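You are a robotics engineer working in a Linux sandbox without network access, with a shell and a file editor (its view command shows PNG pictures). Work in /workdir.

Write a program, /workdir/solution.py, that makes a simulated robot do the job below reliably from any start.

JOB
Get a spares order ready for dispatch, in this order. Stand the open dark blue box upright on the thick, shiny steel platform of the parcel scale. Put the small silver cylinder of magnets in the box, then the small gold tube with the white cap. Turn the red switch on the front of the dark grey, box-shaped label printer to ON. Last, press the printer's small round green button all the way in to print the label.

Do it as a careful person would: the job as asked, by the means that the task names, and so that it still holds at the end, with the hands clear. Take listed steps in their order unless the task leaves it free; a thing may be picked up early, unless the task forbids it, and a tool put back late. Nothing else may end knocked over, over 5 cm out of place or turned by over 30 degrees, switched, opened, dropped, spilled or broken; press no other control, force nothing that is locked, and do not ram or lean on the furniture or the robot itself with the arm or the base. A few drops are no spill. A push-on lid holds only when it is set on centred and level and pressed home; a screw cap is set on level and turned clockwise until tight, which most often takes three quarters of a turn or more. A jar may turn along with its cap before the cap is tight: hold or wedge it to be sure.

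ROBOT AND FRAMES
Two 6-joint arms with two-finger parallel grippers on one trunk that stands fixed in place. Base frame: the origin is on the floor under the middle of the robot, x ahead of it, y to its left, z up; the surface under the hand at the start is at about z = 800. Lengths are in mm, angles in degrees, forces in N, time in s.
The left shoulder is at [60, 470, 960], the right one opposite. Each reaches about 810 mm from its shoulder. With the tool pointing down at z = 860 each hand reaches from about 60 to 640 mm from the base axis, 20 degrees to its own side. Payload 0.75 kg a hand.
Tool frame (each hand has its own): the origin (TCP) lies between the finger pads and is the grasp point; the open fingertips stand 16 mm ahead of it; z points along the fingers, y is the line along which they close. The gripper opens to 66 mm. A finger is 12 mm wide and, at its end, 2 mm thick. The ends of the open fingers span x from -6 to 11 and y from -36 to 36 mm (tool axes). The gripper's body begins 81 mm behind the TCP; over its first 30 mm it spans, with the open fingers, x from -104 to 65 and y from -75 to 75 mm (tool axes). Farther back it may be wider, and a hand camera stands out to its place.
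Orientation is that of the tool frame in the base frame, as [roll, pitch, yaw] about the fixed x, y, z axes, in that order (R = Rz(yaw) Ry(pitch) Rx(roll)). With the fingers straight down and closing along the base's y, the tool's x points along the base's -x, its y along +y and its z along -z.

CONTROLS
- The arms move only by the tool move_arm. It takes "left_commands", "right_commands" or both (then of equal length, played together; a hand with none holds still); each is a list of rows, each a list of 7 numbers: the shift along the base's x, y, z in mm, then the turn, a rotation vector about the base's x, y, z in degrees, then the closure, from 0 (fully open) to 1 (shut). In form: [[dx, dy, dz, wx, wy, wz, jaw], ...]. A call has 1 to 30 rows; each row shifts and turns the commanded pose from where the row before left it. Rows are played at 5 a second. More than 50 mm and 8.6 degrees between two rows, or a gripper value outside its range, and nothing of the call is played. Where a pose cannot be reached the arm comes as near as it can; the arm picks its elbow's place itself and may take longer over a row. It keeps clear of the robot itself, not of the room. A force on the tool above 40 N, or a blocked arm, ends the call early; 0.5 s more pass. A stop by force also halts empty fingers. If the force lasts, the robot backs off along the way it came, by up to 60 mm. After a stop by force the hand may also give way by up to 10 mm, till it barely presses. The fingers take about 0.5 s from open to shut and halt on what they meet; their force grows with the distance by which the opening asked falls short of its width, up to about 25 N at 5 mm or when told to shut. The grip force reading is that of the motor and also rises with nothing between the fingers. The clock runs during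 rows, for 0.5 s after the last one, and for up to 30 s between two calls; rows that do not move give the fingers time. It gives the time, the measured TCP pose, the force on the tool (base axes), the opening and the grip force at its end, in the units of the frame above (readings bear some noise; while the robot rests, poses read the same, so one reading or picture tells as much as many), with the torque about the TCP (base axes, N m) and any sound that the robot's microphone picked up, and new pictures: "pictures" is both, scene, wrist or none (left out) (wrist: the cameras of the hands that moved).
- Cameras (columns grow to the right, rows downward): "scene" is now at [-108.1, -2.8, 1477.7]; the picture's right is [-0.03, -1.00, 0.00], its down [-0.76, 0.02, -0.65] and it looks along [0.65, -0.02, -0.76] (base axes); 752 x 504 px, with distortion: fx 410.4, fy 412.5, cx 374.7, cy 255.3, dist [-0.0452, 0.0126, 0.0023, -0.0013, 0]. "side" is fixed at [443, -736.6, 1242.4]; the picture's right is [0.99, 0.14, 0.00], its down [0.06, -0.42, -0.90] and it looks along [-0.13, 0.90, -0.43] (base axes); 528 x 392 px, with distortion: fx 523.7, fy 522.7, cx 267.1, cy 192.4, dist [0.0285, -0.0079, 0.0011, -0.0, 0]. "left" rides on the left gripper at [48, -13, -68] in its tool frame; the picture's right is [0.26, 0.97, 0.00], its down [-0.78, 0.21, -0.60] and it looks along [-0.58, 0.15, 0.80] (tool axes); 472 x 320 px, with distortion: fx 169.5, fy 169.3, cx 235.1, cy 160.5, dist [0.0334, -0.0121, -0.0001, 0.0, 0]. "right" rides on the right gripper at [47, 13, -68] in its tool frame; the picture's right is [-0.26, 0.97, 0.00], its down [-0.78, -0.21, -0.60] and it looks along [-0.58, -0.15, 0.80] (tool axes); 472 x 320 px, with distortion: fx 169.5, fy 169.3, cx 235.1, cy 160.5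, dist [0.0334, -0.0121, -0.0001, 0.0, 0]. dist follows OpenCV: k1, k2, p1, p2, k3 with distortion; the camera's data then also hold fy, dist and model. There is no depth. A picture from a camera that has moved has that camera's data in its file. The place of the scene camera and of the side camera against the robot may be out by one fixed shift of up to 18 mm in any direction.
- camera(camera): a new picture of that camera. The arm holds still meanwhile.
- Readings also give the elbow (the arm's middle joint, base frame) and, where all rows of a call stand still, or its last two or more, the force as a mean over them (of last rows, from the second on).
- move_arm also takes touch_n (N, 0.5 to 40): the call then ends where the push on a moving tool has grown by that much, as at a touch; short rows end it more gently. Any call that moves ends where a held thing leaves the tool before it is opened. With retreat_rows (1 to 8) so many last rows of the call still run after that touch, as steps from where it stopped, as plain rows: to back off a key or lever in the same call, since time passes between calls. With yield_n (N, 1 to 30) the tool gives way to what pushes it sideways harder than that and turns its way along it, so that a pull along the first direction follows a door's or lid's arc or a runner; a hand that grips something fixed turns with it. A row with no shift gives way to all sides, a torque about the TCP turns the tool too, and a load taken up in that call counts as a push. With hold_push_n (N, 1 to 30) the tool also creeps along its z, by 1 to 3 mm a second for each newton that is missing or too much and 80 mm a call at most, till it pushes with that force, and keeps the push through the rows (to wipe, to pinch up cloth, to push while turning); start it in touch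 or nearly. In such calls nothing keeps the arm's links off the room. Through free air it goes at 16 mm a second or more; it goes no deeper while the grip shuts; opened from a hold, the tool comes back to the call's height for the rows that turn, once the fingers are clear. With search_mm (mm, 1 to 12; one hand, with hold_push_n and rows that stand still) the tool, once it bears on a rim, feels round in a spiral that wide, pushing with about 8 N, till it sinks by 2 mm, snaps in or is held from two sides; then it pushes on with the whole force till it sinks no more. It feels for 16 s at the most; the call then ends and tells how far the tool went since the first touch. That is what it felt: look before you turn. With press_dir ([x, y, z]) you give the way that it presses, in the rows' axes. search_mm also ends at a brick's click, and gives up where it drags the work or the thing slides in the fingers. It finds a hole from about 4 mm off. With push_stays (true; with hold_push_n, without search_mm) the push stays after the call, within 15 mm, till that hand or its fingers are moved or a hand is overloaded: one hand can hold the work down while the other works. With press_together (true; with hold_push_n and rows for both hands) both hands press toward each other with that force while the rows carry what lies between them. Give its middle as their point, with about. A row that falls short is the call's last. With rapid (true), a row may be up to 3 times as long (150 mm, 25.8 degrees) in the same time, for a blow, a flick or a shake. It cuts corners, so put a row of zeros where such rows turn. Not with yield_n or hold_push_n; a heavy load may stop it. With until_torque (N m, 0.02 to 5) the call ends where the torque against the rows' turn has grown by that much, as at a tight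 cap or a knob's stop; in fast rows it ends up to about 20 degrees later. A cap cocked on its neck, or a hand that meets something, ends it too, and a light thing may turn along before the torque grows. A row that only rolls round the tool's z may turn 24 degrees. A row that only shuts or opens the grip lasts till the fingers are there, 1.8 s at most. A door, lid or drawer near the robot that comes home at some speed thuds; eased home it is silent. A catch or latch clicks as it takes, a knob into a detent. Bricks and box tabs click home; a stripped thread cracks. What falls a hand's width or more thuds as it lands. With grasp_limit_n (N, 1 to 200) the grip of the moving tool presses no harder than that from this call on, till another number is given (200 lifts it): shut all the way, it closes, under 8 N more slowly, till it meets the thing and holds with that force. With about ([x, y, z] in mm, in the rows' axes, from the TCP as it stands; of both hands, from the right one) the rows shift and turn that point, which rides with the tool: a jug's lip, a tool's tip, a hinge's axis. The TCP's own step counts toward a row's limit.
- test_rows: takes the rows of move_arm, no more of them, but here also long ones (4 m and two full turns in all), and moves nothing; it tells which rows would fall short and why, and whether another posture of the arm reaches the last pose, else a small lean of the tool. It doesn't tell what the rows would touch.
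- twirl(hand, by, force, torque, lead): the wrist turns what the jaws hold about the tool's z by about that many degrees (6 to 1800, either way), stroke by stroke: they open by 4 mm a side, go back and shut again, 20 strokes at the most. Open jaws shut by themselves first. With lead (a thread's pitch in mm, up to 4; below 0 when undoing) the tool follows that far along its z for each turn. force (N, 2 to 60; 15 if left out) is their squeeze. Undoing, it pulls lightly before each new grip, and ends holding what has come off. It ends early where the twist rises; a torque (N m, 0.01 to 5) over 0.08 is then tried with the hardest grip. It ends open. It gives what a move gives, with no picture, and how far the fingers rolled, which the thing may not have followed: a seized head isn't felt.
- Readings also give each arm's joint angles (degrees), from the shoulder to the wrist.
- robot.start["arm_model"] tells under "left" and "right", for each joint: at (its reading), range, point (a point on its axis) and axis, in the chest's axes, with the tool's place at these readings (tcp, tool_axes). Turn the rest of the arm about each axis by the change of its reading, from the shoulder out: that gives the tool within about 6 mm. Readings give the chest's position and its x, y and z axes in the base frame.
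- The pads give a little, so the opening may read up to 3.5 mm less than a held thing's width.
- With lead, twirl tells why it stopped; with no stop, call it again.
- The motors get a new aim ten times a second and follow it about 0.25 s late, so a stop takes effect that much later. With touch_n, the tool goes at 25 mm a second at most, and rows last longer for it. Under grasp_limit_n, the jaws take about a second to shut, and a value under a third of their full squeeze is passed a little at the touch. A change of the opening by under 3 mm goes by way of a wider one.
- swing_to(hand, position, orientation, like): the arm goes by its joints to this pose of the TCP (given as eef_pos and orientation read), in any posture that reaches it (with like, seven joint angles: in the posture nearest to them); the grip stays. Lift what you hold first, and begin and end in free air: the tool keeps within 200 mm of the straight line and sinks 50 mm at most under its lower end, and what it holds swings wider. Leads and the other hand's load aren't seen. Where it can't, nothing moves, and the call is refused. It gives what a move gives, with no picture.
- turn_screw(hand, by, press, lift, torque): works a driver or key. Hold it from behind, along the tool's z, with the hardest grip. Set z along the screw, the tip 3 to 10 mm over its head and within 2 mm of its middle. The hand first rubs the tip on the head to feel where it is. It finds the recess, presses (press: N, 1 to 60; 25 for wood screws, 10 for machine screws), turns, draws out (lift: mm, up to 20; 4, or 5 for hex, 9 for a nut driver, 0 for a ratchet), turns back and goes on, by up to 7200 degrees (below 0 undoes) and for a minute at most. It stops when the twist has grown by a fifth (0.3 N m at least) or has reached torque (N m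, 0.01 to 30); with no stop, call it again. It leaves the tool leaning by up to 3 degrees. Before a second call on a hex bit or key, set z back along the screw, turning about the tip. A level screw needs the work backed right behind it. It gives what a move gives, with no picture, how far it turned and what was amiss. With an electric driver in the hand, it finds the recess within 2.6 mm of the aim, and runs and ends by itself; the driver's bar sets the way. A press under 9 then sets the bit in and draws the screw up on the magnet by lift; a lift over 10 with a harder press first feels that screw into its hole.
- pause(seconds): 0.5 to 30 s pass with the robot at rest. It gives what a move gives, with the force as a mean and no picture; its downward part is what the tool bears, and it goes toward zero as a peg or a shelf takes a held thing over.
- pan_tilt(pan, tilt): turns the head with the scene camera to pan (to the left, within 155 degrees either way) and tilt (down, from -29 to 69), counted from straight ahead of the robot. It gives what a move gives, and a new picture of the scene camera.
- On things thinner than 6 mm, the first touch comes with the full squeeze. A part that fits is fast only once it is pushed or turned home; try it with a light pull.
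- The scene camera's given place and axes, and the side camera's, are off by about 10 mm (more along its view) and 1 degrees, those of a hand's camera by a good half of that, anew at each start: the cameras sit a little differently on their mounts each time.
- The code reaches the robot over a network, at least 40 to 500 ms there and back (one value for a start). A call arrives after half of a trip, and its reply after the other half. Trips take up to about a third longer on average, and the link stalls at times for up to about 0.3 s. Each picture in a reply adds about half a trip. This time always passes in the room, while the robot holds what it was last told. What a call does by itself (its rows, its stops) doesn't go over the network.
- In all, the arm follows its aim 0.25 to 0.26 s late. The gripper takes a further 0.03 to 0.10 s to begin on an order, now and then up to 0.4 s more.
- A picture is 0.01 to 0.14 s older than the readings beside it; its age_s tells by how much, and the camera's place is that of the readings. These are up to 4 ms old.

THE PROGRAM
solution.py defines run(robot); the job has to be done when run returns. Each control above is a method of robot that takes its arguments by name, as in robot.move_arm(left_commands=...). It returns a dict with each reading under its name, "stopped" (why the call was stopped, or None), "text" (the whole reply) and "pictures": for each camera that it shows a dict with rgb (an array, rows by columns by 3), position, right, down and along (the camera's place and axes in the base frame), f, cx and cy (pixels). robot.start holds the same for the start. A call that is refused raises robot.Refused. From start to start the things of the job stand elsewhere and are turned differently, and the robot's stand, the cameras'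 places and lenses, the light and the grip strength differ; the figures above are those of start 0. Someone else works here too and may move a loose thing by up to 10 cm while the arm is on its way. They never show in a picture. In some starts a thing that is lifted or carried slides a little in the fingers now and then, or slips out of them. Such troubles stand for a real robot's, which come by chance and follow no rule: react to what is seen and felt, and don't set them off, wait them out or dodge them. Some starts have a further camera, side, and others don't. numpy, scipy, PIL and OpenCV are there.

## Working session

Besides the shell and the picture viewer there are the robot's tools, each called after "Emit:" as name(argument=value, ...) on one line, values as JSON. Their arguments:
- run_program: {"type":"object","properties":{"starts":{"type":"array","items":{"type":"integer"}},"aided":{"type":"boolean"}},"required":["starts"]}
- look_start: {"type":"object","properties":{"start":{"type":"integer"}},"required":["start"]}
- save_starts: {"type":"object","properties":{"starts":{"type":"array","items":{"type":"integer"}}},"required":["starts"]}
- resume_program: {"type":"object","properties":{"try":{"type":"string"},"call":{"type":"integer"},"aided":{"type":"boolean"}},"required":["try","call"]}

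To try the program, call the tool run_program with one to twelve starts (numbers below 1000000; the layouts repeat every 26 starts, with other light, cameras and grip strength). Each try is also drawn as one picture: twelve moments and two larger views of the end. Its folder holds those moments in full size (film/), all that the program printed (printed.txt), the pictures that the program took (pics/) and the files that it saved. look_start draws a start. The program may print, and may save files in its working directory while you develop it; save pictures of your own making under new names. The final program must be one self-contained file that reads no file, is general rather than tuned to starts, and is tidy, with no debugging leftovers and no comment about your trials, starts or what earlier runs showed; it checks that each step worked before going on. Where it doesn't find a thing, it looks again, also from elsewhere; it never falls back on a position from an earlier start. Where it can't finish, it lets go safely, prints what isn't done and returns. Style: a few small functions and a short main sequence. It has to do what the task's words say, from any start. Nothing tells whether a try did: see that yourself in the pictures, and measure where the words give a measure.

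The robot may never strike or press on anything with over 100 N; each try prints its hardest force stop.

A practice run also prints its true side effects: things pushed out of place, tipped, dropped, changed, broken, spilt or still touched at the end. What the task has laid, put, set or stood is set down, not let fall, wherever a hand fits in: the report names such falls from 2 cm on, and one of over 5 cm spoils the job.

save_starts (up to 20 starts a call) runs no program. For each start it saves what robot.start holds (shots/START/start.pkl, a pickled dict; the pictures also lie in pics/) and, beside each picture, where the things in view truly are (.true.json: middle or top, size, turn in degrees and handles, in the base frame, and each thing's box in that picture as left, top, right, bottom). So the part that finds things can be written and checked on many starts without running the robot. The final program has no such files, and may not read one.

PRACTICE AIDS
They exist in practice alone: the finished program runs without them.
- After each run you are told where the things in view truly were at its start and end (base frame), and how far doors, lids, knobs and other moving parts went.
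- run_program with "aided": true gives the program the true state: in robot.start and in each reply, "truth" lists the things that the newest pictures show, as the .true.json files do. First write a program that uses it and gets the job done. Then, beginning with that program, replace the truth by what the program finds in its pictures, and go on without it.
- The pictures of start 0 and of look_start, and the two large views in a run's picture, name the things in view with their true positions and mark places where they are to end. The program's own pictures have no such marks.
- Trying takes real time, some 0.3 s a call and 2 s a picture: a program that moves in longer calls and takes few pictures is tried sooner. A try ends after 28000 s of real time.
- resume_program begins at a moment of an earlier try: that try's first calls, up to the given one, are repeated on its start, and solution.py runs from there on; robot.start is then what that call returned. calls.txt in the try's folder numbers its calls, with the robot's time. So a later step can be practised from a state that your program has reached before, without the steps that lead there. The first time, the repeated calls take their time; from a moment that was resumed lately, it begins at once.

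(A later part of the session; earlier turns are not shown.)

Emit:
run_program(starts=[220,221,222,223,224,225,226,227,228,229,230,231])

```text
start 220: the program ran to its end; ended at 310 s after 250 calls; force stops 0; side effects: none; picture: runs/033_start220/film.png
truly, at the start (base frame, mm): box base middle [473.0, -59.0, 822.0], turned -12.0 degrees; parcel scale platform top [600.0, 250.0, 859.0], turned -90.0 degrees; magnet stack middle [456.0, -248.0, 820.0], turned -49.0 degrees; eyelet refill tube middle [348.0, 106.0, 825.0], turned 61.0 degrees; label printer power switch middle [637.0, -168.0, 875.0], turned to 0.0 degrees (shut 0.0, open 90.0); label printer print button middle [640.0, -290.0, 860.0], slid to -0.0 (shut 0.0, open 5.0); parcel scale pan middle [600.0, 250.0, 854.0], slid to 1.2 (shut -2.0, open 10.0)
truly, at the end (base frame, mm): box base middle [574.0, 297.0, 883.0], turned -91.0 degrees; parcel scale platform top [600.0, 250.0, 859.0], turned -90.0 degrees; magnet stack middle [575.0, 262.0, 883.0], turned -76.0 degrees; eyelet refill tube middle [574.0, 325.0, 888.0], turned 15.0 degrees; label printer power switch middle [637.0, -168.0, 875.0], turned to 90.0 degrees (shut 0.0, open 90.0); label printer print button middle [640.0, -290.0, 860.0], slid to -0.0 (shut 0.0, open 5.0); sample carton middle [480.0, 720.0, 875.0], turned -88.0 degrees; parcel scale pan middle [600.0, 250.0, 854.0], slid to 1.4 (shut -2.0, open 10.0)
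truly, parts that move: label printer power switch turns from 0 (shut) to 90 (open) degrees: 0 at the start, 0 to 90 on the way, 90 at the end; label printer print button slides from 0 (shut) to 5 (open) mm: -0 at the start, -0 to 5 on the way, -0 at the end; parcel scale pan slides from -2 (shut) to 10 (open) mm: 1.2 at the start, 1.2 to 3.4 on the way, 1.4 at the end; dispatch bench labels drawer slides from 0 (shut) to 328 (open) mm: 0 at the start, 0 to 0 on the way, 0 at the end; label printer lid turns from 0 (shut) to 100 (open) degrees: -0 at the start, -0 to -0 on the way, -0 at the end; parcel scale tare button slides from 0 (shut) to 5 (open) mm: -0 at the start, -0 to -0 on the way, -0 at the end; parcel scale power switch turns from 0 (shut) to 90 (open) degrees: 0 at the start, 0 to 0 on the way, 0 at the end; code scanner power switch turns from 0 (shut) to 90 (open) degrees: 0 at the start, 0 to 0 on the way, 0 at the end
The order is packed, the printer is on and its button was pressed all the way in.

start 221: the program ran to its end; ended at 286 s after 250 calls; force stops 0; side effects: none; picture: runs/033_start221/film.png
truly, at the start (base frame, mm): box base middle [420.0, -24.0, 822.0], turned -46.0 degrees; parcel scale platform top [550.0, 250.0, 859.0], turned -90.0 degrees; magnet stack middle [383.0, -273.0, 820.0], turned 38.0 degrees; eyelet refill tube middle [286.0, 95.0, 825.0], turned 57.0 degrees; label printer power switch middle [587.0, -168.0, 875.0], turned to 0.0 degrees (shut 0.0, open 90.0); label printer print button middle [590.0, -290.0, 860.0], slid to -0.0 (shut 0.0, open 5.0); label printer lid middle [705.0, -220.0, 918.0], turned to -0.0 degrees (shut 0.0, open 100.0); parcel scale pan middle [550.0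, 250.0, 854.0], slid to 1.2 (shut -2.0, open 10.0); parcel scale middle [578.0, 250.0, 1000.0], turned -90.0 degrees; parcel scale tare button middle [705.0, 150.0, 1159.0], slid to -0.0 (shut 0.0, open 5.0)
truly, at the end (base frame, mm): box base middle [526.0, 259.0, 883.0], turned -87.0 degrees; parcel scale platform top [550.0, 250.0, 859.0], turned -90.0 degrees; magnet stack middle [528.0, 227.0, 883.0], turned 71.0 degrees; eyelet refill tube middle [529.0, 291.0, 888.0], turned 16.0 degrees; label printer power switch middle [587.0, -168.0, 875.0], turned to 90.0 degrees (shut 0.0, open 90.0); label printer print button middle [590.0, -290.0, 860.0], slid to -0.0 (shut 0.0, open 5.0); parcel scale pan middle [550.0, 250.0, 854.0], slid to 1.4 (shut -2.0, open 10.0); sample carton middle [430.0, 720.0, 875.0], turned -88.0 degrees; parcel scale middle [578.0, 250.0, 1000.0], turned -90.0 degrees; dispatch bench labels drawer middle [441.0, 400.0, 681.0], slid to 0.0 (shut 0.0, open 328.0); parcel scale power switch middle [702.0, 340.0, 1149.0], turned to 0.0 degrees (shut 0.0, open 90.0)
truly, parts that move: label printer power switch turns from 0 (shut) to 90 (open) degrees: 0 at the start, 0 to 90 on the way, 90 at the end; label printer print button slides from 0 (shut) to 5 (open) mm: -0 at the start, -0 to 5 on the way, -0 at the end; label printer lid turns from 0 (shut) to 100 (open) degrees: -0 at the start, -0 to -0 on the way, -0 at the end; parcel scale pan slides from -2 (shut) to 10 (open) mm: 1.2 at the start, 1.2 to 3.2 on the way, 1.4 at the end; parcel scale tare button slides from 0 (shut) to 5 (open) mm: -0 at the start, -0 to -0 on the way, -0 at the end; dispatch bench labels drawer slides from 0 (shut) to 328 (open) mm: 0 at the start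, 0 to 0 on the way, 0 at the end; parcel scale power switch turns from 0 (shut) to 90 (open) degrees: 0 at the start, 0 to 0 on the way, 0 at the end; code scanner power switch turns from 0 (shut) to 90 (open) degrees: 0 at the start, 0 to 0 on the way, 0 at the end
The order is packed, the printer is on and its button was pressed all the way in.

start 222: the program ran to its end; ended at 337 s after 234 calls; force stops 0; side effects: none; picture: runs/033_start222/film.png
truly, at the start (base frame, mm): box base middle [366.0, -74.0, 822.0], turned 83.0 degrees; parcel scale platform top [500.0, 200.0, 859.0], turned -90.0 degrees; magnet stack middle [256.0, -146.0, 820.0], turned 10.0 degrees; eyelet refill tube middle [297.0, 44.0, 825.0], turned 159.0 degrees; label printer power switch middle [537.0, -218.0, 875.0], turned to 0.0 degrees (shut 0.0, open 90.0); label printer print button middle [540.0, -340.0, 860.0], slid to -0.0 (shut 0.0, open 5.0); parcel scale pan middle [500.0, 200.0, 854.0], slid to 1.2 (shut -2.0, open 10.0); parcel scale middle [528.0, 200.0, 1000.0], turned -90.0 degrees; parcel scale tare button middle [655.0, 100.0, 1159.0], slid to -0.0 (shut 0.0, open 5.0); label printer lid middle [655.0, -270.0, 918.0], turned to -0.0 degrees (shut 0.0, open 100.0)
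truly, at the end (base frame, mm): box base middle [474.0, 195.0, 883.0], turned 92.0 degrees; parcel scale platform top [500.0, 200.0, 859.0], turned -90.0 degrees; magnet stack middle [476.0, 165.0, 883.0], turned -17.0 degrees; eyelet refill tube middle [474.0, 226.0, 888.0], turned 72.0 degrees; label printer power switch middle [537.0, -218.0, 875.0], turned to 89.9 degrees (shut 0.0, open 90.0); label printer print button middle [540.0, -340.0, 860.0], slid to -0.0 (shut 0.0, open 5.0); sample carton middle [380.0, 670.0, 875.0], turned -88.0 degrees; parcel scale pan middle [500.0, 200.0, 854.0], slid to 1.4 (shut -2.0, open 10.0); parcel scale middle [528.0, 200.0, 1000.0], turned -90.0 degrees; parcel scale power switch middle [652.0, 290.0, 1149.0], turned to 0.0 degrees (shut 0.0, open 90.0); dispatch bench labels drawer middle [391.0, 350.0, 681.0], slid to 0.0 (shut 0.0, open 328.0); label printer lid middle [655.0, -270.0, 918.0], turned to -0.0 degrees (shut 0.0, open 100.0)
truly, parts that move: label printer power switch turns from 0 (shut) to 90 (open) degrees: 0 at the start, 0 to 90 on the way, 89.9 at the end; label printer print button slides from 0 (shut) to 5 (open) mm: -0 at the start, -0 to 5 on the way, -0 at the end; parcel scale pan slides from -2 (shut) to 10 (open) mm: 1.2 at the start, 1.2 to 3 on the way, 1.4 at the end; parcel scale tare button slides from 0 (shut) to 5 (open) mm: -0 at the start, -0 to -0 on the way, -0 at the end; label printer lid turns from 0 (shut) to 100 (open) degrees: -0 at the start, -0 to -0 on the way, -0 at the end; parcel scale power switch turns from 0 (shut) to 90 (open) degrees: 0 at the start, 0 to 0 on the way, 0 at the end; dispatch bench labels drawer slides from 0 (shut) to 328 (open) mm: 0 at the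 start, 0 to 0 on the way, 0 at the end; code scanner power switch turns from 0 (shut) to 90 (open) degrees: 0 at the start, 0 to 0 on the way, 0 at the end
The order is packed, the printer is on and its button was pressed all the way in.

start 223: the program ran to its end; ended at 329 s after 245 calls; force stops 0; side effects: none; picture: runs/033_start223/film.png
truly, at the start (base frame, mm): box base middle [442.0, -117.0, 822.0], turned 28.0 degrees; parcel scale platform top [500.0, 200.0, 859.0], turned -90.0 degrees; magnet stack middle [245.0, -152.0, 820.0], turned 148.0 degrees; eyelet refill tube middle [304.0, 109.0, 825.0], turned -2.0 degrees; label printer power switch middle [537.0, -218.0, 875.0], turned to 0.0 degrees (shut 0.0, open 90.0); label printer print button middle [540.0, -340.0, 860.0], slid to -0.0 (shut 0.0, open 5.0); parcel scale pan middle [500.0, 200.0, 854.0], slid to 1.2 (shut -2.0, open 10.0); parcel scale middle [528.0, 200.0, 1000.0], turned -90.0 degrees; parcel scale tare button middle [655.0, 100.0, 1159.0], slid to -0.0 (shut 0.0, open 5.0); parcel scale power switch middle [652.0, 290.0, 1149.0], turned to 0.0 degrees (shut 0.0, open 90.0); label printer lid middle [655.0, -270.0, 918.0], turned to -0.0 degrees (shut 0.0, open 100.0)
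truly, at the end (base frame, mm): box base middle [460.0, 205.0, 883.0], turned 95.0 degrees; parcel scale platform top [500.0, 200.0, 859.0], turned -90.0 degrees; magnet stack middle [465.0, 170.0, 883.0], turned 126.0 degrees; eyelet refill tube middle [464.0, 230.0, 888.0], turned -90.0 degrees; label printer power switch middle [537.0, -218.0, 875.0], turned to 90.0 degrees (shut 0.0, open 90.0); label printer print button middle [540.0, -340.0, 860.0], slid to -0.0 (shut 0.0, open 5.0); sample carton middle [380.0, 670.0, 875.0], turned -88.0 degrees; parcel scale pan middle [500.0, 200.0, 854.0], slid to 1.4 (shut -2.0, open 10.0); parcel scale middle [528.0, 200.0, 1000.0], turned -90.0 degrees; dispatch bench labels drawer middle [391.0, 350.0, 681.0], slid to 0.0 (shut 0.0, open 328.0); parcel scale power switch middle [652.0, 290.0, 1149.0], turned to 0.0 degrees (shut 0.0, open 90.0); label printer lid middle [655.0, -270.0, 918.0], turned to -0.0 degrees (shut 0.0, open 100.0)
truly, parts that move: label printer power switch turns from 0 (shut) to 90 (open) degrees: 0 at the start, 0 to 90 on the way, 90 at the end; label printer print button slides from 0 (shut) to 5 (open) mm: -0 at the start, -0 to 5 on the way, -0 at the end; parcel scale pan slides from -2 (shut) to 10 (open) mm: 1.2 at the start, 1.2 to 3.4 on the way, 1.4 at the end; parcel scale tare button slides from 0 (shut) to 5 (open) mm: -0 at the start, -0 to -0 on the way, -0 at the end; parcel scale power switch turns from 0 (shut) to 90 (open) degrees: 0 at the start, 0 to 0 on the way, 0 at the end; label printer lid turns from 0 (shut) to 100 (open) degrees: -0 at the start, -0 to -0 on the way, -0 at the end; dispatch bench labels drawer slides from 0 (shut) to 328 (open) mm: 0 at the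 start, 0 to 0 on the way, 0 at the end; code scanner power switch turns from 0 (shut) to 90 (open) degrees: 0 at the start, 0 to 0 on the way, 0 at the end
Setback: the box moved
The order is packed, the printer is on and its button was pressed all the way in.

start 224: the program ran to its end; ended at 397 s after 290 calls; force stops 0; side effects: none; picture: runs/033_start224/film.png
truly, at the start (base frame, mm): box base middle [394.0, -111.0, 822.0], turned -172.0 degrees; parcel scale platform top [550.0, 200.0, 859.0], turned -90.0 degrees; magnet stack middle [309.0, -235.0, 820.0], turned -86.0 degrees; eyelet refill tube middle [315.0, 101.0, 825.0], turned 44.0 degrees; label printer power switch middle [587.0, -218.0, 875.0], turned to 0.0 degrees (shut 0.0, open 90.0); label printer print button middle [590.0, -340.0, 860.0], slid to -0.0 (shut 0.0, open 5.0); parcel scale pan middle [550.0, 200.0, 854.0], slid to 1.2 (shut -2.0, open 10.0); parcel scale middle [578.0, 200.0, 1000.0], turned -90.0 degrees; parcel scale tare button middle [705.0, 100.0, 1159.0], slid to -0.0 (shut 0.0, open 5.0); label printer lid middle [705.0, -270.0, 918.0], turned to -0.0 degrees (shut 0.0, open 100.0)
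truly, at the end (base frame, mm): box base middle [499.0, 233.0, 883.0], turned 91.0 degrees; parcel scale platform top [550.0, 200.0, 859.0], turned -90.0 degrees; magnet stack middle [498.0, 199.0, 883.0], turned -115.0 degrees; eyelet refill tube middle [497.0, 260.0, 888.0], turned -3.0 degrees; label printer power switch middle [587.0, -218.0, 875.0], turned to 90.0 degrees (shut 0.0, open 90.0); label printer print button middle [590.0, -340.0, 860.0], slid to -0.0 (shut 0.0, open 5.0); sample carton middle [430.0, 670.0, 875.0], turned -88.0 degrees; parcel scale pan middle [550.0, 200.0, 854.0], slid to 1.4 (shut -2.0, open 10.0); parcel scale middle [578.0, 200.0, 1000.0], turned -90.0 degrees; dispatch bench labels drawer middle [441.0, 350.0, 681.0], slid to 0.0 (shut 0.0, open 328.0); parcel scale power switch middle [702.0, 290.0, 1149.0], turned to 0.0 degrees (shut 0.0, open 90.0)
truly, parts that move: label printer power switch turns from 0 (shut) to 90 (open) degrees: 0 at the start, 0 to 90 on the way, 90 at the end; label printer print button slides from 0 (shut) to 5 (open) mm: -0 at the start, -0 to 5 on the way, -0 at the end; parcel scale pan slides from -2 (shut) to 10 (open) mm: 1.2 at the start, 1.2 to 3.4 on the way, 1.4 at the end; parcel scale tare button slides from 0 (shut) to 5 (open) mm: -0 at the start, -0 to -0 on the way, -0 at the end; label printer lid turns from 0 (shut) to 100 (open) degrees: -0 at the start, -0 to -0 on the way, -0 at the end; dispatch bench labels drawer slides from 0 (shut) to 328 (open) mm: 0 at the start, 0 to 0 on the way, 0 at the end; parcel scale power switch turns from 0 (shut) to 90 (open) degrees: 0 at the start, 0 to 0 on the way, 0 at the end; code scanner power switch turns from 0 (shut) to 90 (open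) degrees: 0 at the start, 0 to 0 on the way, 0 at the end
The order is packed, the printer is on and its button was pressed all the way in.

start 225: the program ran to its end; ended at 285 s after 238 calls; force stops 0; side effects: none; picture: runs/033_start225/film.png
truly, at the start (base frame, mm): box base middle [369.0, -59.0, 822.0], turned 3.0 degrees; parcel scale platform top [500.0, 250.0, 859.0], turned -90.0 degrees; magnet stack middle [342.0, -268.0, 820.0], turned -69.0 degrees; eyelet refill tube middle [269.0, 135.0, 825.0], turned 84.0 degrees; label printer power switch middle [537.0, -168.0, 875.0], turned to 0.0 degrees (shut 0.0, open 90.0); label printer print button middle [540.0, -290.0, 860.0], slid to -0.0 (shut 0.0, open 5.0); parcel scale pan middle [500.0, 250.0, 854.0], slid to 1.2 (shut -2.0, open 10.0); parcel scale middle [528.0, 250.0, 1000.0], turned -90.0 degrees; parcel scale tare button middle [655.0, 150.0, 1159.0], slid to -0.0 (shut 0.0, open 5.0); label printer lid middle [655.0, -220.0, 918.0], turned to -0.0 degrees (shut 0.0, open 100.0); parcel scale power switch middle [652.0, 340.0, 1149.0], turned to 0.0 degrees (shut 0.0, open 90.0)
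truly, at the end (base frame, mm): box base middle [466.0, 247.0, 883.0], turned -90.0 degrees; parcel scale platform top [500.0, 250.0, 859.0], turned -90.0 degrees; magnet stack middle [464.0, 214.0, 883.0], turned -75.0 degrees; eyelet refill tube middle [465.0, 274.0, 888.0], turned 9.0 degrees; label printer power switch middle [537.0, -168.0, 875.0], turned to 90.0 degrees (shut 0.0, open 90.0); label printer print button middle [540.0, -290.0, 860.0], slid to -0.0 (shut 0.0, open 5.0); parcel scale pan middle [500.0, 250.0, 854.0], slid to 1.4 (shut -2.0, open 10.0); parcel scale middle [528.0, 250.0, 1000.0], turned -90.0 degrees; sample carton middle [380.0, 720.0, 875.0], turned -88.0 degrees; parcel scale power switch middle [652.0, 340.0, 1149.0], turned to 0.0 degrees (shut 0.0, open 90.0); dispatch bench labels drawer middle [391.0, 400.0, 681.0], slid to 0.0 (shut 0.0, open 328.0); label printer lid middle [655.0, -220.0, 918.0], turned to -0.0 degrees (shut 0.0, open 100.0)
truly, parts that move: label printer power switch turns from 0 (shut) to 90 (open) degrees: 0 at the start, 0 to 90 on the way, 90 at the end; label printer print button slides from 0 (shut) to 5 (open) mm: -0 at the start, -0 to 5 on the way, -0 at the end; parcel scale pan slides from -2 (shut) to 10 (open) mm: 1.2 at the start, 1.2 to 3.7 on the way, 1.4 at the end; parcel scale tare button slides from 0 (shut) to 5 (open) mm: -0 at the start, -0 to -0 on the way, -0 at the end; label printer lid turns from 0 (shut) to 100 (open) degrees: -0 at the start, -0 to -0 on the way, -0 at the end; parcel scale power switch turns from 0 (shut) to 90 (open) degrees: 0 at the start, 0 to 0 on the way, 0 at the end; dispatch bench labels drawer slides from 0 (shut) to 328 (open) mm: 0 at the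 start, 0 to 0 on the way, 0 at the end; code scanner power switch turns from 0 (shut) to 90 (open) degrees: 0 at the start, 0 to 0 on the way, 0 at the end
The order is packed, the printer is on and its button was pressed all the way in.

start 226: the program ran to its end; ended at 452 s after 291 calls; force stops 0; side effects: none; picture: runs/033_start226/film.png
truly, at the start (base frame, mm): box base middle [352.0, -143.0, 822.0], turned 167.0 degrees; parcel scale platform top [550.0, 250.0, 859.0], turned -90.0 degrees; magnet stack middle [440.0, -257.0, 820.0], turned -106.0 degrees; eyelet refill tube middle [305.0, 20.0, 825.0], turned 67.0 degrees; label printer power switch middle [587.0, -168.0, 875.0], turned to 0.0 degrees (shut 0.0, open 90.0); label printer print button middle [590.0, -290.0, 860.0], slid to -0.0 (shut 0.0, open 5.0); parcel scale pan middle [550.0, 250.0, 854.0], slid to 1.2 (shut -2.0, open 10.0); parcel scale middle [578.0, 250.0, 1000.0], turned -90.0 degrees; parcel scale tare button middle [705.0, 150.0, 1159.0], slid to -0.0 (shut 0.0, open 5.0); label printer lid middle [705.0, -220.0, 918.0], turned to -0.0 degrees (shut 0.0, open 100.0)
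truly, at the end (base frame, mm): box base middle [524.0, 261.0, 883.0], turned 91.0 degrees; parcel scale platform top [550.0, 250.0, 859.0], turned -90.0 degrees; magnet stack middle [353.0, 14.0, 820.0], turned -137.0 degrees; eyelet refill tube middle [305.0, 20.0, 825.0], turned 67.0 degrees; label printer power switch middle [587.0, -168.0, 875.0], turned to 0.0 degrees (shut 0.0, open 90.0); label printer print button middle [590.0, -290.0, 860.0], slid to -0.0 (shut 0.0, open 5.0); parcel scale pan middle [550.0, 250.0, 854.0], slid to 1.3 (shut -2.0, open 10.0); sample carton middle [430.0, 720.0, 875.0], turned -88.0 degrees; parcel scale middle [578.0, 250.0, 1000.0], turned -90.0 degrees; dispatch bench labels drawer middle [441.0, 400.0, 681.0], slid to 0.0 (shut 0.0, open 328.0); parcel scale power switch middle [702.0, 340.0, 1149.0], turned to 0.0 degrees (shut 0.0, open 90.0)
truly, parts that move: label printer power switch turns from 0 (shut) to 90 (open) degrees: 0 at the start, 0 to 0 on the way, 0 at the end; label printer print button slides from 0 (shut) to 5 (open) mm: -0 at the start, -0 to -0 on the way, -0 at the end; parcel scale pan slides from -2 (shut) to 10 (open) mm: 1.2 at the start, 1.2 to 2.8 on the way, 1.3 at the end; parcel scale tare button slides from 0 (shut) to 5 (open) mm: -0 at the start, -0 to -0 on the way, -0 at the end; label printer lid turns from 0 (shut) to 100 (open) degrees: -0 at the start, -0 to -0 on the way, -0 at the end; dispatch bench labels drawer slides from 0 (shut) to 328 (open) mm: 0 at the start, 0 to 0 on the way, 0 at the end; parcel scale power switch turns from 0 (shut) to 90 (open) degrees: 0 at the start, 0 to 0 on the way, 0 at the end
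Setback: could not find the magnets
Setback: could not find the magnets
Setback: could not find the magnets
Setback: could not find the magnets
Setback: could not find the magnets
Setback: could not find the magnets
Setback: could not find the magnets
Not done: put the magnets in the box; put the tube in the box; switch the printer on; press the print button; draw the hands clear

start 227: the program ran to its end; ended at 308 s after 235 calls; force stops 0; side effects: none; picture: runs/033_start227/film.png
truly, at the start (base frame, mm): box base middle [381.0, -73.0, 822.0], turned -155.0 degrees; parcel scale platform top [550.0, 300.0, 859.0], turned -90.0 degrees; magnet stack middle [493.0, -95.0, 820.0], turned -119.0 degrees; eyelet refill tube middle [334.0, 149.0, 825.0], turned 79.0 degrees; label printer power switch middle [587.0, -118.0, 875.0], turned to 0.0 degrees (shut 0.0, open 90.0); label printer print button middle [590.0, -240.0, 860.0], slid to -0.0 (shut 0.0, open 5.0); label printer lid middle [705.0, -170.0, 918.0], turned to -0.0 degrees (shut 0.0, open 100.0); parcel scale pan middle [550.0, 300.0, 854.0], slid to 1.2 (shut -2.0, open 10.0); parcel scale middle [578.0, 300.0, 1000.0], turned -90.0 degrees
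truly, at the end (base frame, mm): box base middle [506.0, 299.0, 883.0], turned -82.0 degrees; parcel scale platform top [550.0, 300.0, 859.0], turned -90.0 degrees; magnet stack middle [510.0, 268.0, 883.0], turned -70.0 degrees; eyelet refill tube middle [506.0, 329.0, 888.0], turned -6.0 degrees; label printer power switch middle [587.0, -118.0, 875.0], turned to 90.0 degrees (shut 0.0, open 90.0); label printer print button middle [590.0, -240.0, 860.0], slid to -0.0 (shut 0.0, open 5.0); parcel scale pan middle [550.0, 300.0, 854.0], slid to 1.4 (shut -2.0, open 10.0); parcel scale middle [578.0, 300.0, 1000.0], turned -90.0 degrees; parcel scale power switch middle [702.0, 390.0, 1149.0], turned to 0.0 degrees (shut 0.0, open 90.0); sample carton middle [430.0, 770.0, 875.0], turned -88.0 degrees; dispatch bench labels drawer middle [441.0, 450.0, 681.0], slid to 0.0 (shut 0.0, open 328.0)
truly, parts that move: label printer power switch turns from 0 (shut) to 90 (open) degrees: 0 at the start, 0 to 90 on the way, 90 at the end; label printer print button slides from 0 (shut) to 5 (open) mm: -0 at the start, -0 to 5 on the way, -0 at the end; label printer lid turns from 0 (shut) to 100 (open) degrees: -0 at the start, -0 to -0 on the way, -0 at the end; parcel scale pan slides from -2 (shut) to 10 (open) mm: 1.2 at the start, 1.2 to 3.1 on the way, 1.4 at the end; dispatch bench labels drawer slides from 0 (shut) to 328 (open) mm: 0 at the start, 0 to 0 on the way, 0 at the end; parcel scale power switch turns from 0 (shut) to 90 (open) degrees: 0 at the start, 0 to 0 on the way, 0 at the end; parcel scale tare button slides from 0 (shut) to 5 (open) mm: -0 at the start, -0 to -0 on the way, -0 at the end; code scanner power switch turns from 0 (shut) to 90 (open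) degrees: 0 at the start, 0 to 0 on the way, 0 at the end
The order is packed, the printer is on and its button was pressed all the way in.

start 228: the program ran to its end; ended at 315 s after 241 calls; force stops 0; side effects: none; picture: runs/033_start228/film.png
truly, at the start (base frame, mm): box base middle [357.0, -138.0, 822.0], turned -91.0 degrees; parcel scale platform top [500.0, 250.0, 859.0], turned -90.0 degrees; magnet stack middle [280.0, -174.0, 820.0], turned 25.0 degrees; eyelet refill tube middle [279.0, 184.0, 825.0], turned -176.0 degrees; label printer power switch middle [537.0, -168.0, 875.0], turned to 0.0 degrees (shut 0.0, open 90.0); label printer print button middle [540.0, -290.0, 860.0], slid to -0.0 (shut 0.0, open 5.0); parcel scale pan middle [500.0, 250.0, 854.0], slid to 1.2 (shut -2.0, open 10.0); parcel scale middle [528.0, 250.0, 1000.0], turned -90.0 degrees; parcel scale tare button middle [655.0, 150.0, 1159.0], slid to -0.0 (shut 0.0, open 5.0); label printer lid middle [655.0, -220.0, 918.0], turned to -0.0 degrees (shut 0.0, open 100.0); parcel scale power switch middle [652.0, 340.0, 1149.0], turned to 0.0 degrees (shut 0.0, open 90.0)
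truly, at the end (base frame, mm): box base middle [472.0, 247.0, 883.0], turned -91.0 degrees; parcel scale platform top [500.0, 250.0, 859.0], turned -90.0 degrees; magnet stack middle [474.0, 211.0, 883.0], turned 22.0 degrees; eyelet refill tube middle [473.0, 269.0, 888.0], turned 106.0 degrees; label printer power switch middle [537.0, -168.0, 875.0], turned to 90.0 degrees (shut 0.0, open 90.0); label printer print button middle [540.0, -290.0, 860.0], slid to -0.0 (shut 0.0, open 5.0); parcel scale pan middle [500.0, 250.0, 854.0], slid to 1.4 (shut -2.0, open 10.0); parcel scale middle [528.0, 250.0, 1000.0], turned -90.0 degrees; sample carton middle [380.0, 720.0, 875.0], turned -88.0 degrees; parcel scale power switch middle [652.0, 340.0, 1149.0], turned to 0.0 degrees (shut 0.0, open 90.0); dispatch bench labels drawer middle [391.0, 400.0, 681.0], slid to 0.0 (shut 0.0, open 328.0); label printer lid middle [655.0, -220.0, 918.0], turned to -0.0 degrees (shut 0.0, open 100.0)
truly, parts that move: label printer power switch turns from 0 (shut) to 90 (open) degrees: 0 at the start, 0 to 90 on the way, 90 at the end; label printer print button slides from 0 (shut) to 5 (open) mm: -0 at the start, -0 to 5 on the way, -0 at the end; parcel scale pan slides from -2 (shut) to 10 (open) mm: 1.2 at the start, 1.2 to 3.3 on the way, 1.4 at the end; parcel scale tare button slides from 0 (shut) to 5 (open) mm: -0 at the start, -0 to -0 on the way, -0 at the end; label printer lid turns from 0 (shut) to 100 (open) degrees: -0 at the start, -0 to -0 on the way, -0 at the end; parcel scale power switch turns from 0 (shut) to 90 (open) degrees: 0 at the start, 0 to 0 on the way, 0 at the end; dispatch bench labels drawer slides from 0 (shut) to 328 (open) mm: 0 at the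 start, 0 to 0 on the way, 0 at the end; code scanner power switch turns from 0 (shut) to 90 (open) degrees: 0 at the start, 0 to 0 on the way, 0 at the end
The order is packed, the printer is on and its button was pressed all the way in.

start 229: the program ran to its end; ended at 378 s after 292 calls; force stops 0; side effects: none; picture: runs/033_start229/film.png
truly, at the start (base frame, mm): box base middle [504.0, -48.0, 822.0], turned 116.0 degrees; parcel scale platform top [550.0, 250.0, 859.0], turned -90.0 degrees; magnet stack middle [386.0, -130.0, 820.0], turned 171.0 degrees; eyelet refill tube middle [297.0, 116.0, 825.0], turned 47.0 degrees; label printer power switch middle [587.0, -168.0, 875.0], turned to 0.0 degrees (shut 0.0, open 90.0); label printer print button middle [590.0, -290.0, 860.0], slid to -0.0 (shut 0.0, open 5.0); label printer lid middle [705.0, -220.0, 918.0], turned to -0.0 degrees (shut 0.0, open 100.0); parcel scale pan middle [550.0, 250.0, 854.0], slid to 1.2 (shut -2.0, open 10.0); parcel scale middle [578.0, 250.0, 1000.0], turned -90.0 degrees; parcel scale tare button middle [705.0, 150.0, 1159.0], slid to -0.0 (shut 0.0, open 5.0)
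truly, at the end (base frame, mm): box base middle [503.0, 251.0, 883.0], turned 87.0 degrees; parcel scale platform top [550.0, 250.0, 859.0], turned -90.0 degrees; magnet stack middle [503.0, 214.0, 883.0], turned 178.0 degrees; eyelet refill tube middle [506.0, 276.0, 888.0], turned 3.0 degrees; label printer power switch middle [587.0, -168.0, 875.0], turned to 89.8 degrees (shut 0.0, open 90.0); label printer print button middle [590.0, -290.0, 860.0], slid to -0.0 (shut 0.0, open 5.0); sample carton middle [430.0, 720.0, 875.0], turned -88.0 degrees; parcel scale pan middle [550.0, 250.0, 854.0], slid to 1.4 (shut -2.0, open 10.0); parcel scale middle [578.0, 250.0, 1000.0], turned -90.0 degrees; dispatch bench labels drawer middle [441.0, 400.0, 681.0], slid to 0.0 (shut 0.0, open 328.0); parcel scale power switch middle [702.0, 340.0, 1149.0], turned to 0.0 degrees (shut 0.0, open 90.0)
truly, parts that move: label printer power switch turns from 0 (shut) to 90 (open) degrees: 0 at the start, 0 to 90 on the way, 89.8 at the end; label printer print button slides from 0 (shut) to 5 (open) mm: -0 at the start, -0 to 5 on the way, -0 at the end; label printer lid turns from 0 (shut) to 100 (open) degrees: -0 at the start, -0 to -0 on the way, -0 at the end; parcel scale pan slides from -2 (shut) to 10 (open) mm: 1.2 at the start, 1.2 to 2.9 on the way, 1.4 at the end; parcel scale tare button slides from 0 (shut) to 5 (open) mm: -0 at the start, -0 to -0 on the way, -0 at the end; dispatch bench labels drawer slides from 0 (shut) to 328 (open) mm: 0 at the start, 0 to 0 on the way, 0 at the end; parcel scale power switch turns from 0 (shut) to 90 (open) degrees: 0 at the start, 0 to 0 on the way, 0 at the end; code scanner power switch turns from 0 (shut) to 90 (open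) degrees: 0 at the start, 0 to 0 on the way, 0 at the end
Setback: stopped in row 2 (right hand): the held thing left the tool; the commanded pose is now the measured one
The order is packed, the printer is on and its button was pressed all the way in.

start 230: the program ran to its end; ended at 374 s after 316 calls; force stops 0; side effects: none; picture: runs/033_start230/film.png
truly, at the start (base frame, mm): box base middle [451.0, -71.0, 822.0], turned 155.0 degrees; parcel scale platform top [550.0, 200.0, 859.0], turned -90.0 degrees; magnet stack middle [489.0, -173.0, 820.0], turned -118.0 degrees; eyelet refill tube middle [320.0, 51.0, 825.0], turned -8.0 degrees; label printer power switch middle [587.0, -218.0, 875.0], turned to 0.0 degrees (shut 0.0, open 90.0); label printer print button middle [590.0, -340.0, 860.0], slid to -0.0 (shut 0.0, open 5.0); parcel scale pan middle [550.0, 200.0, 854.0], slid to 1.2 (shut -2.0, open 10.0); parcel scale middle [578.0, 200.0, 1000.0], turned -90.0 degrees; label printer lid middle [705.0, -270.0, 918.0], turned to -0.0 degrees (shut 0.0, open 100.0); parcel scale tare button middle [705.0, 100.0, 1159.0], slid to -0.0 (shut 0.0, open 5.0); parcel scale power switch middle [702.0, 290.0, 1149.0], turned to 0.0 degrees (shut 0.0, open 90.0); dispatch bench labels drawer middle [441.0, 350.0, 681.0], slid to 0.0 (shut 0.0, open 328.0)
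truly, at the end (base frame, mm): box base middle [512.0, 234.0, 883.0], turned 87.0 degrees; parcel scale platform top [550.0, 200.0, 859.0], turned -90.0 degrees; magnet stack middle [515.0, 202.0, 883.0], turned -66.0 degrees; eyelet refill tube middle [517.0, 260.0, 888.0], turned -55.0 degrees; label printer power switch middle [587.0, -218.0, 875.0], turned to 89.7 degrees (shut 0.0, open 90.0); label printer print button middle [590.0, -340.0, 860.0], slid to -0.0 (shut 0.0, open 5.0); sample carton middle [430.0, 670.0, 875.0], turned -88.0 degrees; parcel scale pan middle [550.0, 200.0, 854.0], slid to 1.4 (shut -2.0, open 10.0); dispatch bench labels drawer middle [441.0, 350.0, 681.0], slid to 0.0 (shut 0.0, open 328.0); parcel scale middle [578.0, 200.0, 1000.0], turned -90.0 degrees; parcel scale power switch middle [702.0, 290.0, 1149.0], turned to 0.0 degrees (shut 0.0, open 90.0)
truly, parts that move: label printer power switch turns from 0 (shut) to 90 (open) degrees: 0 at the start, 0 to 90 on the way, 89.7 at the end; label printer print button slides from 0 (shut) to 5 (open) mm: -0 at the start, -0 to 5 on the way, -0 at the end; parcel scale pan slides from -2 (shut) to 10 (open) mm: 1.2 at the start, 1.2 to 3.1 on the way, 1.4 at the end; label printer lid turns from 0 (shut) to 100 (open) degrees: -0 at the start, -0 to -0 on the way, -0 at the end; parcel scale tare button slides from 0 (shut) to 5 (open) mm: -0 at the start, -0 to -0 on the way, -0 at the end; parcel scale power switch turns from 0 (shut) to 90 (open) degrees: 0 at the start, 0 to 0 on the way, 0 at the end; dispatch bench labels drawer slides from 0 (shut) to 328 (open) mm: 0 at the start, 0 to 0 on the way, 0 at the end; code scanner power switch turns from 0 (shut) to 90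 (open) degrees: 0 at the start, 0 to 0 on the way, 0 at the end
The order is packed, the printer is on and its button was pressed all the way in.

start 231: the program ran to its end; ended at 334 s after 246 calls; force stops 0; side effects: none; picture: runs/033_start231/film.png
truly, at the start (base frame, mm): box base middle [373.0, -74.0, 822.0], turned -20.0 degrees; parcel scale platform top [550.0, 200.0, 859.0], turned -90.0 degrees; magnet stack middle [370.0, -240.0, 820.0], turned -132.0 degrees; eyelet refill tube middle [357.0, 78.0, 825.0], turned 157.0 degrees; label printer power switch middle [587.0, -218.0, 875.0], turned to 0.0 degrees (shut 0.0, open 90.0); label printer print button middle [590.0, -340.0, 860.0], slid to -0.0 (shut 0.0, open 5.0); parcel scale pan middle [550.0, 200.0, 854.0], slid to 1.2 (shut -2.0, open 10.0); parcel scale middle [578.0, 200.0, 1000.0], turned -90.0 degrees; label printer lid middle [705.0, -270.0, 918.0], turned to -0.0 degrees (shut 0.0, open 100.0); parcel scale tare button middle [705.0, 100.0, 1159.0], slid to -0.0 (shut 0.0, open 5.0); code scanner power switch middle [756.0, -680.0, 1050.0], turned to 0.0 degrees (shut 0.0, open 90.0)
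truly, at the end (base frame, mm): box base middle [509.0, 218.0, 883.0], turned 89.0 degrees; parcel scale platform top [550.0, 200.0, 859.0], turned -90.0 degrees; magnet stack middle [511.0, 189.0, 883.0], turned -165.0 degrees; eyelet refill tube middle [510.0, 249.0, 888.0], turned 69.0 degrees; label printer power switch middle [587.0, -218.0, 875.0], turned to 90.0 degrees (shut 0.0, open 90.0); label printer print button middle [590.0, -340.0, 860.0], slid to -0.0 (shut 0.0, open 5.0); sample carton middle [430.0, 670.0, 875.0], turned -88.0 degrees; parcel scale pan middle [550.0, 200.0, 854.0], slid to 1.4 (shut -2.0, open 10.0); dispatch bench labels drawer middle [441.0, 350.0, 681.0], slid to 0.0 (shut 0.0, open 328.0); parcel scale middle [578.0, 200.0, 1000.0], turned -90.0 degrees; parcel scale power switch middle [702.0, 290.0, 1149.0], turned to 0.0 degrees (shut 0.0, open 90.0)
truly, parts that move: label printer power switch turns from 0 (shut) to 90 (open) degrees: 0 at the start, 0 to 90 on the way, 90 at the end; label printer print button slides from 0 (shut) to 5 (open) mm: -0 at the start, -0 to 5 on the way, -0 at the end; parcel scale pan slides from -2 (shut) to 10 (open) mm: 1.2 at the start, 1.2 to 2.7 on the way, 1.4 at the end; label printer lid turns from 0 (shut) to 100 (open) degrees: -0 at the start, -0 to -0 on the way, -0 at the end; parcel scale tare button slides from 0 (shut) to 5 (open) mm: -0 at the start, -0 to -0 on the way, -0 at the end; code scanner power switch turns from 0 (shut) to 90 (open) degrees: 0 at the start, 0 to 0 on the way, 0 at the end; dispatch bench labels drawer slides from 0 (shut) to 328 (open) mm: 0 at the start, 0 to 0 on the way, 0 at the end; parcel scale power switch turns from 0 (shut) to 90 (open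) degrees: 0 at the start, 0 to 0 on the way, 0 at the end
The order is packed, the printer is on and its button was pressed all the way in.
```

```bash
cd /workdir/dev && cat brief.sh; cat show.py; grep -v -e ' move ' -e ' grip ' -e ' play ' ../runs/033_start226/out.txt | cut -c1-330 | sed -n 1,140p | grep -n -e survey -e relay -e best_grasp -e find_again
```

```text
#!/bin/bash
# brief.sh run [from] [to]
grep -v " fit \|camera_shift\| play .*False\|\] move \|\] grip " /workdir/runs/$1/out.txt | awk -F'[][]' -v a=${2:-0} -v b=${3:-9999} '$2>=a && $2<=b' | sed 's/platform:S([^)]*))//; s/plate:S([^)]*))//; s/ (70, 50, 22.5)//g; s/| \[.*//; s/  */ /g' | cut -c1-200
import sys
from util import *
def calls(run): return pickle.load(open(glob.glob(f'/workdir/runs/{run}*/calls.pkl')[0] if not glob.glob(f'/workdir/runs/{run}/calls.pkl') else f'/workdir/runs/{run}/calls.pkl','rb'))
if __name__=='__main__':
    ims=[]
    for a in sys.argv[1:]:
        if '_' in a: L=calls(a);run=a;continue
        for cam,p in L[int(a)][3]['pictures'].items():
            im=p['rgb'][...,::-1];im=im[:260,46:426] if cam!='scene' else im[110:370,170:550]
            ims.append(label(im.copy(),f'{run} {a} {cam}'))
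    sheet(ims,min(4,len(ims)))
def views(run):
    import sol
    L=calls(run);dark={'left':1.,'right':1.};sh={};V={}
    for n,f,k,r in L[1:]:
        for s,p in r.get('pictures',{}).items():
            if s in dark:
                q,Q=pose(r,s)
                if r[s+'_width']>64.5: v=sol.View(p);dark[s]=np.minimum(dark[s],sol.darkness(v));sh[s]=sol.camera_shift(v,q,Rot.from_matrix(Q),dark[s])
                V[n]=sol.View(p,sh[s],q+sol.fingers(r[s+'_width'])@Q.T)
            else: V[n]=sol.View(p)
            V[n].rgb=p['rgb'];V[n].r=r;V[n].cam=s
    return V
def draw(v,*pts,k=1,cue=None):
    im=v.rgb[...,::-1].copy() if cue is None else np.dstack([gray(cue,0,1)]*3);im[v.clear==0]=im[v.clear==0]//2+np.uint8([0,40,0])
    im=cv2.resize(im,None,fx=k,fy=k)
    for P in pts: cv2.polylines(im,[cv2.convexHull(np.int32(((v.pixels(P)+.5)*k-.5).round()))],True,(255,0,255))
    return im
16:[7] survey  box  -> {platform:S([534.2 239.6 859. ] 0 (148, 168, 0)) plate:S([ 586.7 -175.   875. ] 2 (0, 39, 39)) box:S([ 345.8 -149.2  821.9] -13 (70, 50, 22.5)) magnets:S([ 432.5 -261.5  820. ] 0 (9, 9, 20)) tube:S([296.3  10.8 825. ] 0 (8, 8, 25))} 
17:[7] best_grasp left box 35  -> None | [ 283.   425.4 1080.6] F[11.6 -3.9  6.5] w65.9
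18:[7] best_grasp right box 20  -> G([ -0. -49.   8.] 360 0) | [ 281.8 -421.7 1062. ] F[9.8 2.4 6.5] w65.9
19:[7] best_grasp right box  -> G([ -0. -49.   8.] 360 0) | [ 281.8 -421.7 1062. ] F[9.8 2.4 6.5] w65.9
22:[9] find_again  box  -> S([ 348.3 -130.   822.8] -13 (70, 50, 22.5)) 
23:[9] best_grasp right box  -> G([ -0. -49.   8.] 360 0) | [ 329.5 -203.5  919.5] F[ -8.9 -10.1  -0.4] w65.9
26:[11] find_again  box  -> S([ 348.1 -133.2  823.5] -13 (70, 50, 22.5)) 
27:[11] best_grasp right box  -> G([ -0. -49.   8.] 360 0) | [ 336.8 -178.7  897. ] F[ -9.8 -11.2   0.3] w65.9
30:[14] find_again  box  -> S([ 348.  -134.7  824.1] -13 (70, 50, 22.5)) 
31:[21] best_grasp left box 35  -> G([-69.  10.   8.] 270 24) | [ 283.   425.4 1080.6] F[11.6 -3.9  6.5] w65.9
32:[21] relay_spot left right box G([ -0. -49.   8.] 360 0)  -> S([ 346.9 -100.   824.1] -13 (70, 50, 22.5)) | [ 283.   425.4 1080.6] F[11.6 -3.9  6.5] w65.9
46:[45] survey  box box  -> {platform:S([533.8 239.5 859. ] 0 (148, 168, 0)) plate:S([ 586.3 -174.9  875. ] 2 (0, 39, 39)) box:S([ 344.9 -112.   822. ] -13 (70, 50, 22.5)) magnets:S([ 432.6 -261.6  820. ] 0 (9, 9, 20)) tube:S([296.3  11.2 825. ] 0 (8, 8, 25))} 
47:[45] best_grasp left box  -> G([ 0. 49.  8.] 0 24) | [ 283.   425.4 1080.6] F[11.6 -3.9  6.5] w65.9
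50:[47] find_again  box  -> S([ 358.  -117.8  823.6] -16 (70, 50, 22.5)) 
51:[47] best_grasp left box  -> G([-14.  49.   8.] 0 24) | [349.8 -61.3 916.6] F[-10.   26.4  -3.7] w65.9
54:[49] find_again  box  -> S([ 358.1 -117.4  824.8] -16 (70, 50, 22.5)) 
55:[49] best_grasp left box  -> G([-14.  49.   8.] 0 24) | [356.1 -67.8 898.3] F[-8.7 17.8 -0.7] w65.9
58:[52] find_again  box  -> S([ 359.9 -117.5  825.3] -15 (70, 50, 22.5)) 
76:[90] survey  box  -> {platform:S([534.4 239.3 859. ] 0 (148, 168, 0)) plate:S([ 586.4 -174.8  875. ] 2 (0, 39, 39)) box:S([510.4 245.4 880.9] -84 (70, 50, 22.5)) magnets:S([ 432.5 -261.6  820. ] 0 (9, 9, 20)) tube:S([296.6  11.2 825. ] 0 (8, 8, 25))} 
93:[91] survey  box  -> {platform:S([534.1 239.  859. ] 0 (148, 168, 0)) plate:S([ 586.3 -174.8  875. ] 2 (0, 39, 39)) box:S([510.6 245.4 881. ] -84 (70, 50, 22.5)) magnets:S([ 432.5 -261.6  820. ] 0 (9, 9, 20)) tube:S([296.3  10.7 825. ] 0 (8, 8, 25))} 
94:[91] best_grasp left magnets 35  -> None | [ 285.6  419.3 1088. ] F[11.2 -4.   6.5] w65.9
95:[91] best_grasp right magnets 20  -> G([0. 0. 7.] 15 0) | [ 283.5 -417.1 1077.7] F[ 6.9  2.1 -0.9] w65.9
96:[91] best_grasp right magnets  -> G([0. 0. 7.] 15 0) | [ 283.5 -417.1 1077.7] F[ 6.9  2.1 -0.9] w65.9
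101:[93] find_again  magnets  -> S([ 441.3 -246.9  820. ] 0 (9, 9, 20)) 
102:[93] best_grasp right magnets  -> G([0. 0. 7.] 30 0) | [ 424.8 -269.4  915.8] F[-13.2  -7.4  -1.1] w65.9
107:[95] find_again  magnets  -> S([ 440.8 -248.1  820. ] 0 (9, 9, 20)) 
108:[95] best_grasp right magnets  -> G([0. 0. 7.] 30 0) | [ 442.2 -246.5  891.4] F[-13.5  -8.7  -0.3] w65.9
113:[98] find_again  magnets  -> S([ 440.5 -249.6  820. ] 0 (9, 9, 20)) 
114:[108] best_grasp left magnets 35  -> None | [ 285.6  419.3 1088. ] F[11.2 -4.   6.5] w65.9
115:[108] best_grasp left magnets 35  -> None | [ 285.6  419.3 1088. ] F[11.2 -4.   6.5] w65.9
116:[108] best_grasp left magnets 35  -> G([0. 0. 7.] 30 8) | [ 285.6  419.3 1088. ] F[11.2 -4.   6.5] w65.9
117:[108] relay_spot left right magnets G([0. 0. 7.] 30 0)  -> S([352.2  20.  820. ] -30 (9, 9, 20)) | [ 285.6  419.3 1088. ] F[11.2 -4.   6.5] w65.9
```

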